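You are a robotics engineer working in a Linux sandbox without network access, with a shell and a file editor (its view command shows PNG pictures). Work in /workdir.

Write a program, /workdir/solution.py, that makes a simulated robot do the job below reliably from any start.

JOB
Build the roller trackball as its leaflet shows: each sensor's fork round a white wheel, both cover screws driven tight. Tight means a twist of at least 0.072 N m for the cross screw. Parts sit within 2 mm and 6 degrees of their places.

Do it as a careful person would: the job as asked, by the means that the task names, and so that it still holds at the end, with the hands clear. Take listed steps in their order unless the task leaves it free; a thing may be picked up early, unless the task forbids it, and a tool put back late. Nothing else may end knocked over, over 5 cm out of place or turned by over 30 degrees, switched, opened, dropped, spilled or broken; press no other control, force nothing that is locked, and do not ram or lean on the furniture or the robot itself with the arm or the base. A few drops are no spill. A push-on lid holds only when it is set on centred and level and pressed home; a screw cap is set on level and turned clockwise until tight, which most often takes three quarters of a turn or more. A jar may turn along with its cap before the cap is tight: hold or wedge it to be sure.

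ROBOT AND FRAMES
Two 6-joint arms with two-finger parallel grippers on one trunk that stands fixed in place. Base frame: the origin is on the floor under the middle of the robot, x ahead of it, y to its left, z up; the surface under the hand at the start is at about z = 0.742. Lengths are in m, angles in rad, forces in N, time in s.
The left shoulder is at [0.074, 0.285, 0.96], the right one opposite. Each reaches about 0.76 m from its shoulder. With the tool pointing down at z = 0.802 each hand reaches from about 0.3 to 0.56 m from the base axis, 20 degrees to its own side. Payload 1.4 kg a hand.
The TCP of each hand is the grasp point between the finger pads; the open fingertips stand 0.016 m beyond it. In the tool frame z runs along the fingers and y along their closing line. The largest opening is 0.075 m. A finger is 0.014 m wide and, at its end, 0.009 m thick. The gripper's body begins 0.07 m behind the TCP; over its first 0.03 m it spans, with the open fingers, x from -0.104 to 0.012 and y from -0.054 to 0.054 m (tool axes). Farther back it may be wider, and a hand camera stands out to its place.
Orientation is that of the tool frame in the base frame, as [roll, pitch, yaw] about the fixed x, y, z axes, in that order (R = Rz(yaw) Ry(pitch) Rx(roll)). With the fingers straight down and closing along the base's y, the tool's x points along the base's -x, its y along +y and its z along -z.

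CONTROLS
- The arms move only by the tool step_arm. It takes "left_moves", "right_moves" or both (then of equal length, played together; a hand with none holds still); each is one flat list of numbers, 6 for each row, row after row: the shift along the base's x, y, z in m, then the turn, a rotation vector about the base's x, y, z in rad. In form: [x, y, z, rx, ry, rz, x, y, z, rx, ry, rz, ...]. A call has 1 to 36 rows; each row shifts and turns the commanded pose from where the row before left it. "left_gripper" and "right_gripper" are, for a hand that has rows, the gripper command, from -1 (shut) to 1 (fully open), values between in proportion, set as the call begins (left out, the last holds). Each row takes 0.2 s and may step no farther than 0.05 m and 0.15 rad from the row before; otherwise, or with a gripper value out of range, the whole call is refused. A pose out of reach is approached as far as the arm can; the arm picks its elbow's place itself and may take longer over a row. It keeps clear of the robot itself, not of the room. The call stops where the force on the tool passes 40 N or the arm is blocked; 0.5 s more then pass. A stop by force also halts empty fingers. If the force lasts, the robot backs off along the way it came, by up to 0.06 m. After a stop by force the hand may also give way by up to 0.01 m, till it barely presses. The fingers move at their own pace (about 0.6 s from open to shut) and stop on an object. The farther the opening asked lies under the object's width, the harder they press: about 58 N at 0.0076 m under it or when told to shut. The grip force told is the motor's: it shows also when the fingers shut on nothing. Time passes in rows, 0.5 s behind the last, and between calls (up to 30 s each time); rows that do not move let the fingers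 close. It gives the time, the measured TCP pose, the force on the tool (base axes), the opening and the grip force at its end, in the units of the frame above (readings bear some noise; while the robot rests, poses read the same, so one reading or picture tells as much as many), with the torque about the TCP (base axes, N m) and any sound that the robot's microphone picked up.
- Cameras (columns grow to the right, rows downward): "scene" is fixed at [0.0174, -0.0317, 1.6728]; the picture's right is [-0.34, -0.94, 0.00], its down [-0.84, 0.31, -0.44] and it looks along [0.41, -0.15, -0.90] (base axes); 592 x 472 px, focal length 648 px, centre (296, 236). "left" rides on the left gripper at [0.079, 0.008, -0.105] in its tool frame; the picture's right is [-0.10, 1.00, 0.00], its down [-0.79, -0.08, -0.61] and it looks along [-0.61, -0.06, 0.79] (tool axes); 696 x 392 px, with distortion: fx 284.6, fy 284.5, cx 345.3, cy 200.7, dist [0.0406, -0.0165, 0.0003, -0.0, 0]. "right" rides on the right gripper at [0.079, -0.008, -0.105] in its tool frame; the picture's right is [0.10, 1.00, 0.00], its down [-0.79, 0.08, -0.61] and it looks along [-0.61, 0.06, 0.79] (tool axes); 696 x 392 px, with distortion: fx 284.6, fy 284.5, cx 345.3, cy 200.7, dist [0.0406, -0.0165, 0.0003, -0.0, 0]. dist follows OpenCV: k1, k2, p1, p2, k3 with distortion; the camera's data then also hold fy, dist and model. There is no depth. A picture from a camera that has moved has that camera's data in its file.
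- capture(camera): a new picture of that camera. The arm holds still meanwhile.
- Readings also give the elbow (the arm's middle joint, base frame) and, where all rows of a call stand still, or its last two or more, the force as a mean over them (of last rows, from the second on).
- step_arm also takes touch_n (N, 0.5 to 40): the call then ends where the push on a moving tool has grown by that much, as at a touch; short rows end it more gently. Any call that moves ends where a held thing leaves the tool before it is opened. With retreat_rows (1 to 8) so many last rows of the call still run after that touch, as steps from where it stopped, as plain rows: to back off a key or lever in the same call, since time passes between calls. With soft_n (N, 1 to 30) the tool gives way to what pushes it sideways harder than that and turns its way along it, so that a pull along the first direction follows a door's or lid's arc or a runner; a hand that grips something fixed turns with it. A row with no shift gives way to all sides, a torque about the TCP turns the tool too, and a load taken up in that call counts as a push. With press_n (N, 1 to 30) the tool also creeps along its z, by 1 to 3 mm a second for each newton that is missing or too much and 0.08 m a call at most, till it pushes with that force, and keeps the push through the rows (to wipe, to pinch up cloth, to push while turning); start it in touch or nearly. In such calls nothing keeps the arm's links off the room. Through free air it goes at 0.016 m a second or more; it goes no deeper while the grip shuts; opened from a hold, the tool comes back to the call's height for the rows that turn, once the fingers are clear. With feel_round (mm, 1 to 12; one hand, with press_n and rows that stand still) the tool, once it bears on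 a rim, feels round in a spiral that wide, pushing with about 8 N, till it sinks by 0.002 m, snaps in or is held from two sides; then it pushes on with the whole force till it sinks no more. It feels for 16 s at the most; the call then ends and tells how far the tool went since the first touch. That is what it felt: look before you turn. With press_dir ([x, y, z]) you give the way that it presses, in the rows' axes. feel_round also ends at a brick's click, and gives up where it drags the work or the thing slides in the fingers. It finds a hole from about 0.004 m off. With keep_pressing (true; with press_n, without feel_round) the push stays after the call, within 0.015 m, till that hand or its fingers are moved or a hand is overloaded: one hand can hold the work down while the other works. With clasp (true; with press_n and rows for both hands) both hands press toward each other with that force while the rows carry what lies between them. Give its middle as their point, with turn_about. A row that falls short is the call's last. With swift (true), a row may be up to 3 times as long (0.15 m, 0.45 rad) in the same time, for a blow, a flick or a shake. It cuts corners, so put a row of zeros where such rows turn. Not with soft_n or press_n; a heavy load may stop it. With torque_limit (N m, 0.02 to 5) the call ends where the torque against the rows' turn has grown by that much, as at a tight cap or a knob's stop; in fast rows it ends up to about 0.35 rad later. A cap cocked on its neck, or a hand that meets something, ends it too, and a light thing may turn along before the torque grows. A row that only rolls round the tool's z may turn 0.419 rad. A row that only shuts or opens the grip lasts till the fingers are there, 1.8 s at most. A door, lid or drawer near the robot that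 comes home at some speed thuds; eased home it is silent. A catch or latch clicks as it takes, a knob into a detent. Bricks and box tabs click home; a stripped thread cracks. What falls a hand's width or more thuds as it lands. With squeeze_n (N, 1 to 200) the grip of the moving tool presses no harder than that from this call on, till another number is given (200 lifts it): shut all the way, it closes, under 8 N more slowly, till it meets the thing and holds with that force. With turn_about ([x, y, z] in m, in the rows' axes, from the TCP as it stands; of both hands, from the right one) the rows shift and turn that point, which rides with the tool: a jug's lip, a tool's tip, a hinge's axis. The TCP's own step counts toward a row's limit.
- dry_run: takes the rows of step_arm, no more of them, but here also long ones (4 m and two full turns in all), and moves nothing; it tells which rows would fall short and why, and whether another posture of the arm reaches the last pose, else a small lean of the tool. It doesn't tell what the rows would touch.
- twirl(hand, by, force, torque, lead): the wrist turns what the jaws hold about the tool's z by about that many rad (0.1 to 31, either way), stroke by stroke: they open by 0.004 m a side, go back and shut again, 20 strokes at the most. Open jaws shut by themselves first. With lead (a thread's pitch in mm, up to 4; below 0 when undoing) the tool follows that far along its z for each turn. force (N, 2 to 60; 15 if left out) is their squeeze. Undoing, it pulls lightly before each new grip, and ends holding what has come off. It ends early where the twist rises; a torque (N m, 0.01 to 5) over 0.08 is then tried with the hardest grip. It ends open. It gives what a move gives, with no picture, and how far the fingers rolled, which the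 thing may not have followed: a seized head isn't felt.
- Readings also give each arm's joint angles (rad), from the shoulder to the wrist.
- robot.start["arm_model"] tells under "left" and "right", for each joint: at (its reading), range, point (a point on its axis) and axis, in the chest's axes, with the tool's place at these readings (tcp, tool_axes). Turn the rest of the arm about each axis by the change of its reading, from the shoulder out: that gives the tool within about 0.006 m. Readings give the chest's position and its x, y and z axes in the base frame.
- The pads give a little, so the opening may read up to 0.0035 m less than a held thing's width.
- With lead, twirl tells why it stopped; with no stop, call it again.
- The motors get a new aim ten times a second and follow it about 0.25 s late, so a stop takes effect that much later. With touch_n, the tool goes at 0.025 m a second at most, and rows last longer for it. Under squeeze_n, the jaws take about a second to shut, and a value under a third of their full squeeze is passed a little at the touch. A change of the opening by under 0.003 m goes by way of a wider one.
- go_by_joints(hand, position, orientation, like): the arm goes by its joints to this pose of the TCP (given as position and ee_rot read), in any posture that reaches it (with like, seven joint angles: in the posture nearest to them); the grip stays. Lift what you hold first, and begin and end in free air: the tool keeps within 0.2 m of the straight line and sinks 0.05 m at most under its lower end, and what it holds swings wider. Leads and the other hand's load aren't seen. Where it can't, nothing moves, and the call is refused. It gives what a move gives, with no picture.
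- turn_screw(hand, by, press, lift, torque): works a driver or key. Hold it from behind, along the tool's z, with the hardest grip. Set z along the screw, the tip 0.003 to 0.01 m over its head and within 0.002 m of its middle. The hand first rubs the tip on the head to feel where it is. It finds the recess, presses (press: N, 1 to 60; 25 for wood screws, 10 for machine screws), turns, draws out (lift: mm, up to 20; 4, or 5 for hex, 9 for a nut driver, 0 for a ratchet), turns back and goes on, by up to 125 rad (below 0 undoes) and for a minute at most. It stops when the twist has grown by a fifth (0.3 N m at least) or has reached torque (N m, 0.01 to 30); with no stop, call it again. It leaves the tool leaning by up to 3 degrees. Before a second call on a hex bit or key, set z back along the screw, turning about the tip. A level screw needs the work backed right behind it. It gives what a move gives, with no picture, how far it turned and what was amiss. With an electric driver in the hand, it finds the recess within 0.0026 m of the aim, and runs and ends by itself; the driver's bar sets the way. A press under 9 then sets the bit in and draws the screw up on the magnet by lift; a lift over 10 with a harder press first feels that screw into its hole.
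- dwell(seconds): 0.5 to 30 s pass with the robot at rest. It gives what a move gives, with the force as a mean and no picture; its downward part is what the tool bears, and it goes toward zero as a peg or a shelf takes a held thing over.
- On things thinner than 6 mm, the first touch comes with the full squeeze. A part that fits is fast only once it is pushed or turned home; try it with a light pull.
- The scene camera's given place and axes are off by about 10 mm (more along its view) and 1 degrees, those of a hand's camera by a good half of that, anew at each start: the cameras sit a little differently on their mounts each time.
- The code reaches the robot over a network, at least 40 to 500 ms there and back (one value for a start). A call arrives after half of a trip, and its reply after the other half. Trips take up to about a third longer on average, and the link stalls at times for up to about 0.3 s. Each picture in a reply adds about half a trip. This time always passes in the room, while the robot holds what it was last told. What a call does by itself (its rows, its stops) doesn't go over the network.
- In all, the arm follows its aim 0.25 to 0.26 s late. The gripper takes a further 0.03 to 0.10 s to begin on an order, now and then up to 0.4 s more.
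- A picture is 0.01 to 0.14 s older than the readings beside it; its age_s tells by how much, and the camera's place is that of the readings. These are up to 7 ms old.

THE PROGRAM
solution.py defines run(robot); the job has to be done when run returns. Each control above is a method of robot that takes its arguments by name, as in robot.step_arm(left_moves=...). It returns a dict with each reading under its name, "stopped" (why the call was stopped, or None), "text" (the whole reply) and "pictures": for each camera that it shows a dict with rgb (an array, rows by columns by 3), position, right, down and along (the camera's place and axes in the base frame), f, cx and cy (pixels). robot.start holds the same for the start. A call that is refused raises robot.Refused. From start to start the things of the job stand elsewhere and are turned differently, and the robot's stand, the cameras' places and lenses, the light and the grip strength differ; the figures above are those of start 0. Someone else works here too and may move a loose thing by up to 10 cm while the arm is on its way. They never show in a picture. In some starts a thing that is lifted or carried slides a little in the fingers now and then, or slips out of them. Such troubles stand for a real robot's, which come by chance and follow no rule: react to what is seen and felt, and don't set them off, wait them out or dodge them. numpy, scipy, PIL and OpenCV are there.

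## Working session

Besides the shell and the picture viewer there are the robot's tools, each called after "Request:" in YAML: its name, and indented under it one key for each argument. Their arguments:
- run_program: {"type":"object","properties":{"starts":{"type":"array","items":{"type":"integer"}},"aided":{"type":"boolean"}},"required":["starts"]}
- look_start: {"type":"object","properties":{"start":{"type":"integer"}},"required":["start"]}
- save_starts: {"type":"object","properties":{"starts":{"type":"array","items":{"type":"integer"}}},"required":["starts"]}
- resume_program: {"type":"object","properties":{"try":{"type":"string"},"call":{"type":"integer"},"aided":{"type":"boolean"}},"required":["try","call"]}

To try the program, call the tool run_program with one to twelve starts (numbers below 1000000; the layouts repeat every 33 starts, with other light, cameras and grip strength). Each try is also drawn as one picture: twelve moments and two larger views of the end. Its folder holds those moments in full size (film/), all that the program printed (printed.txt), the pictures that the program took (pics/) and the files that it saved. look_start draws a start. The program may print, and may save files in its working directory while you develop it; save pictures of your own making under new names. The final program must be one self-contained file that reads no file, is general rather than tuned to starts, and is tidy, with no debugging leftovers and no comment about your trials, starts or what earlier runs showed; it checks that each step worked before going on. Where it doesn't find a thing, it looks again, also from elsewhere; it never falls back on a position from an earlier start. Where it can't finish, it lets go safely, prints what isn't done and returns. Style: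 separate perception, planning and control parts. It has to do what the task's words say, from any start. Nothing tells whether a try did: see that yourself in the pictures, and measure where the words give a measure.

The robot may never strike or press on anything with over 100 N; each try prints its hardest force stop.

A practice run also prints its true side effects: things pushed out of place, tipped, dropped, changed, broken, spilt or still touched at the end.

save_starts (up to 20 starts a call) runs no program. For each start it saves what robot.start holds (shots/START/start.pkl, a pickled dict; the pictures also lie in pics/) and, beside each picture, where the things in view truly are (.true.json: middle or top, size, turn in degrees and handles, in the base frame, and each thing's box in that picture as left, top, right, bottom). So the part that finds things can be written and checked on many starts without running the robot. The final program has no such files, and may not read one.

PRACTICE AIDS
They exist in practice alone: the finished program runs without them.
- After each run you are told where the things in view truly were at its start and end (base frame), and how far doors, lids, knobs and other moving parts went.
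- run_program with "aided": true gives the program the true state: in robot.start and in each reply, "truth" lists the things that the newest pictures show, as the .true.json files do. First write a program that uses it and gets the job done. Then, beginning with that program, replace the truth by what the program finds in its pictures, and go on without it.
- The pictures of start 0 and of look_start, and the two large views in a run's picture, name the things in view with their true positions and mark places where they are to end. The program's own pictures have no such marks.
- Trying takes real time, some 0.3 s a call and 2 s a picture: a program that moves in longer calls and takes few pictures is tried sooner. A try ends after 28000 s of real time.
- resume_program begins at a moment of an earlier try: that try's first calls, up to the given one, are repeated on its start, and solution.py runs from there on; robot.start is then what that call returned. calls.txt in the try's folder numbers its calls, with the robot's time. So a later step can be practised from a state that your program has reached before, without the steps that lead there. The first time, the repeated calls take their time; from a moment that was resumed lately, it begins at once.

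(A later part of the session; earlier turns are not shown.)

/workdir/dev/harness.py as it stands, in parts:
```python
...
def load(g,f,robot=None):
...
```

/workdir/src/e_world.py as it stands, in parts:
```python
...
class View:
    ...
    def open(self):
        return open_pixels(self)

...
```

```bash
cd /workdir; cat > tmp/t61.py <<'E'
import pickle,numpy as np
np.set_printoptions(precision=1,suppress=True,linewidth=200)
R=[r for r in pickle.load(open('tmp/fr.pkl','rb')) if r['hand']=='right']
# per joint: lag in the direction of moving, by step size (short calls: 4 rows)
for j in range(6):
    rows=[]
    for r in R:
        off=r['hold'][j]-r['slack'][j]      # = way*band when not pushing
        if abs(off)<3e-3 or abs(off)>0.045: continue
        w=np.sign(off);lag=(r['hold'][j]-r['read'][j])*w;mv=(r['read'][j]-r['before'][j])*w
        rows.append((r['n'],w,lag*1e3,mv*1e3,abs(off)*1e3,r['run'],r['z']))
    A=np.array([x[:5]+x[6:] for x in rows])
    print('J',j+1)
    for nm,m in (('trim',A[:,0]<=4),('short',(A[:,0]>4)&(np.abs(A[:,3])<60)),('long',(A[:,0]>4)&(np.abs(A[:,3])>=60))):
        s=''
        for w in (1,-1):
            k=m&(A[:,1]==w)
            if k.sum()>3: s+=f'  way{w:+d} n{k.sum():4d} lag med {np.median(A[k,2]):5.1f} sd {1.48*np.median(np.abs(A[k,2]-np.median(A[k,2]))):4.1f} moved {np.median(A[k,3]):6.1f} band {np.median(A[k,4]):4.1f} |'
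        print('  ',nm.ljust(6),s)
E
python tmp/t61.py
```

```text
J 1
   trim     way+1 n   4 lag med   8.1 sd  2.2 moved    4.7 band  8.6 |
   short    way+1 n 148 lag med   9.9 sd  1.8 moved   11.9 band  9.9 |  way-1 n  48 lag med   9.6 sd  2.2 moved    3.7 band 10.4 |
   long     way+1 n 115 lag med   9.4 sd  1.9 moved  559.4 band 10.2 |  way-1 n  99 lag med   9.8 sd  3.5 moved  528.9 band  9.8 |
J 2
   trim     way+1 n  16 lag med  24.1 sd  2.6 moved    3.1 band 26.6 |  way-1 n  20 lag med  34.0 sd  3.7 moved    2.0 band 31.8 |
   short    way+1 n 180 lag med  24.2 sd  8.6 moved   17.6 band 28.1 |  way-1 n  90 lag med  32.0 sd  6.5 moved   26.6 band 26.3 |
   long     way+1 n 180 lag med  19.9 sd  7.1 moved  115.3 band 25.0 |  way-1 n 184 lag med  25.4 sd  6.3 moved  114.2 band 21.4 |
J 3
   trim     way+1 n   6 lag med  16.5 sd  4.8 moved    7.5 band 20.8 |  way-1 n  22 lag med  35.6 sd  6.4 moved    3.1 band 22.0 |
   short    way+1 n 208 lag med  14.6 sd  5.4 moved   10.7 band 17.8 |  way-1 n 131 lag med  19.8 sd  5.6 moved   38.9 band 17.6 |
   long     way+1 n 176 lag med  13.7 sd  5.1 moved  130.9 band 17.6 |  way-1 n 132 lag med  21.3 sd  5.9 moved  183.7 band 18.2 |
J 4
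   trim     way+1 n  84 lag med  19.0 sd  4.1 moved    3.9 band 16.7 |  way-1 n  58 lag med  17.2 sd  4.5 moved    3.9 band 16.4 |
   short    way+1 n  34 lag med  14.4 sd  3.8 moved   31.5 band 16.7 |  way-1 n 146 lag med  16.6 sd  9.7 moved   11.8 band 17.3 |
   long     way+1 n 219 lag med  17.1 sd  4.7 moved  153.2 band 15.7 |  way-1 n 245 lag med  15.7 sd  5.2 moved  145.3 band 15.8 |
J 5
   trim     way+1 n  86 lag med  15.5 sd  2.6 moved    2.9 band 14.2 |  way-1 n  72 lag med  14.8 sd  3.8 moved    3.3 band 14.2 |
   short    way+1 n 108 lag med  12.5 sd  3.5 moved    5.1 band 14.4 |  way-1 n 168 lag med  12.9 sd  3.3 moved    8.5 band 14.0 |
   long     way+1 n  94 lag med  14.3 sd  2.5 moved  142.3 band 14.2 |  way-1 n  80 lag med  15.2 sd  2.5 moved  129.5 band 14.0 |
J 6
   trim     way+1 n 118 lag med  14.6 sd  2.3 moved    5.5 band 14.9 |  way-1 n 107 lag med  16.7 sd  4.1 moved    4.8 band 15.2 |
   short    way+1 n 163 lag med  13.2 sd  2.9 moved   14.0 band 14.1 |  way-1 n  56 lag med  14.2 sd  3.8 moved    7.9 band 15.0 |
   long     way+1 n 106 lag med  14.7 sd  2.5 moved  552.3 band 14.0 |  way-1 n  96 lag med  14.6 sd  4.0 moved  761.3 band 13.7 |
```

```bash
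cd /workdir; cat > tmp/strokes.py <<'E'
import sys,re
for run in sys.argv[1:]:
    out=[]
    for l in open(f'/workdir/runs/{run}/trace.txt'):
        if 'STROKE' in l:
            m=re.findall(r'(-?\d+)\[([^\]]*)\]',l[l.index(']')+1:l.index('head')])
            f=lambda s:','.join(f'{float(x):.1f}' for x in s.split())
            h=l[l.index('head')+6:];h=f(h[:h.index(']')])
            out.append(f"{l.split()[0]} {l.split()[2][0]} n{len(m)} s({f(m[min(1,len(m)-1)][1])}) e({f(m[-2][1])}) lag{max(int(x[0]) for x in m)} h{h.split(',')[2]}")
        elif l.startswith('!!') or 'SIDE screwdriver' in l or ('held screwdriver' in l and '->' in l): out.append('   '+l.strip()[:110])
    print(run);print('\n'.join(out))
E
python tmp/strokes.py 040_start5 | tail -42; python tmp/strokes.py 040_start10 | head -60
```

```text
040_start5
   !! #251 put the screws in: left hand out of reach, approached as far as the arm can
   !! #258 put the screws in: left hand out of reach, approached as far as the arm can
   #310 held screwdriver 0.52 n133 | 0.55 n140 -> [-0.1 -0.1 -0.1 -0.0 -0.1 -0.3]
   #325 held screwdriver 0.44 n147 | 0.45 n150 -> [-0.1 0.1 -0.4 -0.4 0.1 0.1]
   #329 held screwdriver 0.48 n164 | 0.49 n166 -> [0.1 0.0 -0.1 -0.0 0.4 -0.0]
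   #330 SIDE screwdriver ok in tool [0.3 -0.0 -0.7 -0.0 -0.5 -0.2] vs housing [-0.7 0.1 -0.1 -0.2 -0.0 -0.5]
   #333 SIDE screwdriver ok in tool [0.3 -0.0 -0.6 -0.0 -0.5 0.0] vs housing [-0.5 0.0 -0.0 -0.0 -0.0 -0.5]
#344 F n9 s(-0.6,-0.5,0.7) e(0.2,-3.7,-0.8) lag23 h52.4
#358 F n9 s(-0.4,-0.7,-0.2) e(-0.1,-3.0,-0.5) lag24 h51.9
#372 F n9 s(-0.7,0.3,-0.1) e(1.2,-3.0,-0.4) lag25 h51.5
#386 F n9 s(-0.4,0.3,0.1) e(0.8,-3.3,-0.2) lag23 h51.2
#399 F n9 s(0.0,0.0,-0.3) e(1.7,-3.7,-0.3) lag27 h50.9
#414 F n9 s(-0.6,0.7,-0.2) e(1.7,-3.3,-0.4) lag24 h50.5
#427 F n9 s(-0.3,0.5,-0.2) e(1.5,-3.2,-0.1) lag25 h50.2
#442 F n9 s(-0.3,-0.0,-0.4) e(2.2,-3.6,-0.4) lag23 h49.8
#455 F n9 s(-0.5,0.6,-0.2) e(2.4,-4.1,-0.6) lag25 h49.3
#468 F n9 s(-0.3,0.7,-0.3) e(2.5,-3.9,-0.4) lag23 h48.9
#482 F n9 s(0.2,-0.4,-0.2) e(2.9,-4.8,-0.1) lag24 h48.6
#498 F n9 s(-0.2,-0.2,-0.2) e(2.5,-4.5,-0.3) lag26 h48.3
#511 T n6 s(-0.7,0.5,-0.3) e(3.8,0.4,-0.0) lag45 h48.1
   #515 held screwdriver 0.32 n114 | 0.34 n118 -> [0.6 -0.0 0.1 0.3 0.5 -0.1]
   #516 SIDE screwdriver ok in tool [0.2 -0.0 -0.3 -0.2 -0.3 -0.5] vs housing [-0.4 0.1 0.0 -0.5 -0.0 -0.3]
   #519 SIDE screwdriver ok in tool [-0.1 -0.0 0.1 -0.1 0.0 -0.5] vs housing [0.3 -0.2 -0.0 -0.5 -0.1 0.1]
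#531 F n9 s(-0.8,-0.9,0.2) e(0.1,-3.5,-0.7) lag21 h52.4
#545 F n9 s(-1.0,-0.3,-0.3) e(1.2,-3.1,-0.9) lag23 h51.8
#558 F n9 s(-0.4,0.1,-0.1) e(1.7,-2.9,-0.3) lag20 h51.4
#571 F n9 s(-0.5,0.3,-0.3) e(1.7,-3.0,-0.6) lag19 h51.0
#584 F n9 s(-0.0,0.2,-0.3) e(1.4,-3.1,-0.4) lag21 h50.6
#597 F n9 s(0.3,0.2,-0.1) e(2.1,-3.8,-0.2) lag20 h50.3
#610 F n9 s(-1.1,0.8,-0.1) e(1.7,-3.9,-0.2) lag21 h50.0
#624 F n9 s(-0.3,0.1,-0.1) e(3.0,-4.4,-0.6) lag21 h49.5
#637 F n9 s(-0.0,-0.5,-0.3) e(2.7,-4.3,-0.4) lag24 h49.0
#651 F n9 s(-0.3,0.5,-0.2) e(3.1,-4.6,-0.4) lag24 h48.6
#664 F n9 s(-0.3,0.2,-0.1) e(3.4,-4.5,-0.2) lag26 h48.3
#678 F n9 s(-0.1,0.1,-0.3) e(3.2,-4.7,-0.2) lag23 h48.0
#688 T n6 s(-0.2,0.0,-0.6) e(4.6,-0.4,-0.3) lag44 h47.7
   #702 held screwdriver 0.46 n122 | 0.56 n133 -> [-0.2 -0.1 -0.6 -0.1 0.1 0.1]
040_start10
   !! #38 place the housing: stopped in row 1 (right hand): the held thing left the tool; the commanded pose is n
   #330 held screwdriver 0.57 n161 | 0.60 n167 -> [-0.5 -0.1 -0.1 -0.0 -0.1 0.0]
   #344 held screwdriver 0.48 n160 | 0.51 n169 -> [0.0 0.0 0.2 -0.3 0.1 0.1]
   #348 held screwdriver 0.52 n179 | 0.52 n179 -> [0.0 -0.1 -0.0 -0.0 0.1 -0.0]
   #349 SIDE screwdriver ok in tool [-0.8 0.0 1.4 0.0 0.2 0.1] vs housing [1.0 -1.1 -0.1 0.1 -0.0 0.3]
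   #352 SIDE screwdriver ok in tool [-0.1 -0.0 0.0 0.0 0.1 0.1] vs housing [-0.0 -0.1 -0.0 0.1 -0.0 0.1]
#364 F n10 s(-0.5,-0.7,0.8) e(1.3,-3.3,-0.1) lag30 h52.8
#379 F n10 s(-0.2,-0.4,-0.2) e(1.5,-3.3,-0.2) lag31 h52.5
#392 F n9 s(-0.3,0.3,-0.2) e(1.0,-3.0,-0.5) lag27 h52.0
#412 F n9 s(0.6,-0.4,-0.2) e(1.6,-3.6,-0.4) lag27 h51.6
   #415 held screwdriver 0.40 n140 | 0.56 n192 -> [-2.9 -0.1 0.3 -0.1 0.7 0.1]
#419 F n3 s(0.5,-2.4,-3.0) e(0.5,-2.4,-3.0) lag-4 h51.6
#433 F n9 s(-1.8,-1.4,-0.4) e(2.9,-1.1,-0.7) lag29 h51.1
#441 F n3 s(0.7,0.0,-3.4) e(0.7,0.0,-3.4) lag-2 h51.1
#454 F n9 s(-1.4,-0.1,0.1) e(4.4,0.1,-0.4) lag26 h50.7
#467 F n9 s(-1.4,-0.2,0.1) e(6.1,-0.3,-0.3) lag29 h50.3
#479 F n7 s(-1.6,-0.4,-0.1) e(5.9,3.9,0.0) lag28 h50.3
#491 F n8 s(-1.7,-0.7,-0.4) e(-0.2,5.3,-5.9) lag27 h50.3
#503 F n7 s(-1.4,-2.5,-0.9) e(3.7,5.1,-0.9) lag29 h50.3
#516 F n8 s(-0.9,-0.1,-1.0) e(7.3,2.2,-1.3) lag27 h50.3
#523 F n3 s(-6.4,-2.3,-6.0) e(-6.4,-2.3,-6.0) lag0 h50.3
#536 F n7 s(-0.4,-3.0,-1.2) e(3.3,4.4,-1.4) lag26 h50.3
#544 F n3 s(-5.5,-1.5,-5.9) e(-5.5,-1.5,-5.9) lag-2 h50.3
#553 F n3 s(-4.0,-5.1,-6.0) e(-4.0,-5.1,-6.0) lag1 h50.3
#566 F n9 s(-0.5,-0.4,-1.4) e(6.1,-0.2,-1.7) lag28 h49.2
   #569 held screwdriver 0.33 n113 | 0.51 n177 -> [-1.5 0.1 -1.8 0.0 -2.6 0.0]
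#574 F n3 s(-3.3,-2.2,-4.0) e(-3.3,-2.2,-4.0) lag-3 h49.2
#580 F n3 s(-4.2,-0.9,-3.7) e(-4.2,-0.9,-3.7) lag-3 h49.2
#591 F n7 s(-1.3,-2.1,0.4) e(3.7,5.8,0.2) lag25 h49.2
   #594 held screwdriver 0.40 n137 | 0.55 n192 -> [-1.6 -0.2 0.5 0.3 -1.6 0.2]
#606 F n10 s(-0.9,-0.1,-0.4) e(0.5,4.1,-0.7) lag31 h48.7
#614 F n3 s(-2.9,-2.3,-4.0) e(-2.9,-2.3,-4.0) lag-2 h48.7
#621 F n3 s(-4.4,-1.1,-4.1) e(-4.4,-1.1,-4.1) lag-2 h48.7
#628 F n3 s(-3.5,-3.5,-4.0) e(-3.5,-3.5,-4.0) lag-4 h48.7
#638 F n3 s(-2.5,-0.9,-3.9) e(-2.5,-0.9,-3.9) lag0 h48.7
#648 F n3 s(-4.7,-1.8,-4.1) e(-4.7,-1.8,-4.1) lag-2 h48.7
#668 F n12 s(0.2,-2.7,0.1) e(-1.1,0.8,0.1) lag34 h48.5
#679 F n6 s(-0.7,-1.2,0.2) e(-7.4,-3.8,-3.2) lag26 h48.5
#686 F n3 s(-3.8,-1.3,-3.6) e(-3.8,-1.3,-3.6) lag-3 h48.5
#693 F n3 s(-3.9,-1.7,-3.9) e(-3.9,-1.7,-3.9) lag-2 h48.5
#711 F n12 s(-0.6,-0.2,-0.2) e(-1.3,3.3,-0.2) lag32 h48.2
#719 F n3 s(-3.5,-1.5,-3.9) e(-3.5,-1.5,-3.9) lag-1 h48.2
#725 F n3 s(-3.6,-0.8,-3.3) e(-3.6,-0.8,-3.3) lag0 h48.2
#732 F n3 s(-3.5,-2.9,-3.3) e(-3.5,-2.9,-3.3) lag-2 h48.2
#745 F n9 s(0.0,-0.7,0.3) e(-3.9,0.6,-3.2) lag32 h48.2
#753 F n3 s(-4.5,-1.7,-3.3) e(-4.5,-1.7,-3.3) lag-1 h48.2
#759 F n3 s(-2.5,-3.4,-3.5) e(-2.5,-3.4,-3.5) lag-1 h48.2
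#765 F n3 s(-3.2,-0.4,-3.7) e(-3.2,-0.4,-3.7) lag-3 h48.2
#774 F n3 s(-4.1,-3.7,-3.3) e(-4.1,-3.7,-3.3) lag-3 h48.2
   !! #777 drive the screws tight: the screw 1 does not come tight
   #780 held screwdriver 0.57 n195 | 0.56 n192 -> [0.1 0.0 0.1 -0.1 0.0 0.0]
   #781 SIDE screwdriver ok in tool [0.5 -0.0 -0.8 0.1 -0.2 -0.3] vs housing [-0.7 0.5 -0.1 -0.3 0.1 -0.2]
   #784 SIDE screwdriver ok in tool [0.1 -0.0 -0.0 -0.0 -0.1 -0.2] vs housing [-0.0 0.0 0.0 -0.2 0.0 -0.1]
#789 F n3 s(-2.5,-1.2,-2.8) e(-2.5,-1.2,-2.8) lag-1 h48.2
#795 F n3 s(-3.3,-1.3,-3.1) e(-3.3,-1.3,-3.1) lag-1 h48.2
#802 F n3 s(-2.3,-2.8,-3.2) e(-2.3,-2.8,-3.2) lag2 h48.2
#821 F n10 s(0.6,-0.2,1.1) e(-4.0,0.7,-2.9) lag32 h48.2
#831 F n3 s(-3.7,-2.2,-2.9) e(-3.7,-2.2,-2.9) lag-1 h48.2
#840 F n5 s(-0.2,-1.3,0.8) e(-5.3,-4.2,-2.7) lag24 h48.2
```

```bash
cd /workdir; cp -r src tmp/src_042; head -30 src/a_geometry.py; cat dev/mock.py
```

```text
"""Builds the roller trackball.

The file has four parts: geometry (frames and the shapes of the things), perception
(fitting those shapes to the hand cameras' pictures), planning (grasps, reach, clearance)
and control (moving the soft arms, and the steps of the job).
Poses are 4 x 4 matrices in metres; shapes are written down in millimetres.
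"""
import functools
import itertools

import cv2
import numpy as np
from scipy.optimize import least_squares
from scipy.spatial import ConvexHull, cKDTree
from scipy.spatial.transform import Rotation

MM = 1e-3
DEG = np.pi / 180
TABLE = 0.742
HANDS = ("left", "right")
UP = np.array([0.0, 0.0, 1.0])


# ======================================================================================
# Geometry
# ======================================================================================

def skew(v):
    return np.array([[0, -v[2], v[1]], [v[2], 0, -v[0]], [-v[1], v[0], 0]])

"""Runs the job offline on perfect perception and no contact: catches code errors and planning dead ends.
usage: mock.py [first_step:last_step] 5 7 036_start3 ...   (a number = layout from the truth, a run = its surveyed beliefs)"""
import sys;sys.path.insert(0,'/workdir/dev')
import lib,harness,layout as LY,time,traceback
from lib import *
g=vars(lib)
class Robot:
    class Refused(Exception): pass
    def __init__(s,start): s.start=start;s.calls=0;s.rows=0;s.stand=1
    def bind(s,job): s.job=job;s.cmd={n:a.command for n,a in job.arms.items()};s.read={n:a.hand.read for n,a in job.arms.items()};s.w={n:a.hand.opening for n,a in job.arms.items()}
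    def reply(s):
        r=dict(stopped=None);s.calls+=1
        for n,a in s.job.arms.items():
            T=a.chain.tool_at(s.read[n]);r[n+'_position']=T[:3,3];r[n+'_ee_rot']=Rotation.from_matrix(T[:3,:3]).as_euler('xyz');r[n+'_width']=s.w[n]
        return r
    def step_arm(s,**k):
        for n,a in s.job.arms.items():
            for row in np.reshape(k.get(n+'_moves',[]),(-1,6)):
                assert np.linalg.norm(row[:3])<=.05 and np.linalg.norm(row[3:])<=.15;s.rows+=1
                s.cmd[n]=moved_by(s.cmd[n],row);q=a.chain.solve(s.cmd[n]);c,b=np.array([Arm.CENTRES,Arm.BANDS])+a.loaded(q[None])[0];q=q-c-a.bearing(q[None])[0]
                s.read[n]=np.clip(s.read[n],q-b,q+b)
                P=apply(s.cmd[n],hand_skin(n,round(s.w[n]/MM)));s.stand=min(getattr(s,'stand',1),np.maximum(P[:,0]-.17,P[:,2]-.862).min())
            if n+'_gripper' in k: s.w[n]=.0375*(k[n+'_gripper']+1)
        return s.reply()
    def go_by_joints(s,**k): return s.reply()
def grasp(s,grip): s.robot.w[s.name]=grip.width-MM;s.set_jaws(None);return True
Arm.grasp=grasp
Arm.view=lambda s:View(s.hand,s.hand.first_picture)
Arm.pressing=lambda s,force,joints,point=None:np.zeros_like(joints)
World.match=lambda s,view,thing,spread,start=None:Fit(inverse(view.camera())@thing.where(),np.diag(1/np.square([3e-4]*3+[5e-3]*3)),.8,300)
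Screwing.stroke=lambda s:(s.arm.send(s.arm.half_turn(s.tip(),0,0)),setattr(s,'n',getattr(s,'n',0)+1),s.n>1)[2]
def make(a):
    if '_' in a:
        R=Robot(None);job=harness.load(g,open(glob.glob(f'/workdir/runs/{a}/ck_1_*.pkl')[0],'rb'),R)
    else:
        R=Robot(shot(int(a)));job=Job(R);W,S,P=LY.layout(int(a));job.things.clear();job.things.update(W.things);job.survey.heights,job.survey.bare,job.survey.wall=S.heights,S.bare,S.wall
        for t in W.things.values():
            if t.carrier is None: job.world.set_down(t)
    R.bind(job);return job,R
if __name__=='__main__':
    A=sys.argv[1:];lo,hi=map(int,A.pop(0).split(':')) if ':' in A[0] else (1,99)
    for a in A:
        job,R=make(a);t0=time.time();notes=[];g['print']=lambda *x:notes.append(' '.join(x)[:90])
        ot,ow=job.take,job.watchers;seq=[]
        job.take=lambda h,t,*x:(seq.append(h.name[0]+':'+t.name[:3]) if t.carrier is not h else 0,ot(h,t,*x))[1]
        job.watchers=lambda *x:(lambda r:(seq.append('SOLO') if len(r)<2 else 0,r)[1])(ow(*x))
        try:
            for i,(n,step) in enumerate(job.steps()):
                if lo<=i<=hi and not job.attempt(n,step): notes.append('GAVE UP');break
        except Exception: notes.append(traceback.format_exc()[-700:])
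        H=job.things['housing'].where()
        print(a,f'({H[0,3]:.2f},{H[1,3]:.2f},{yaw_of(H)/DEG:.0f}) calls {R.calls} rows {R.rows} stand {R.stand/MM:.0f} cpu {time.time()-t0:.0f}',' '.join(seq),*dict.fromkeys(notes),sep=' | ',flush=True)
```

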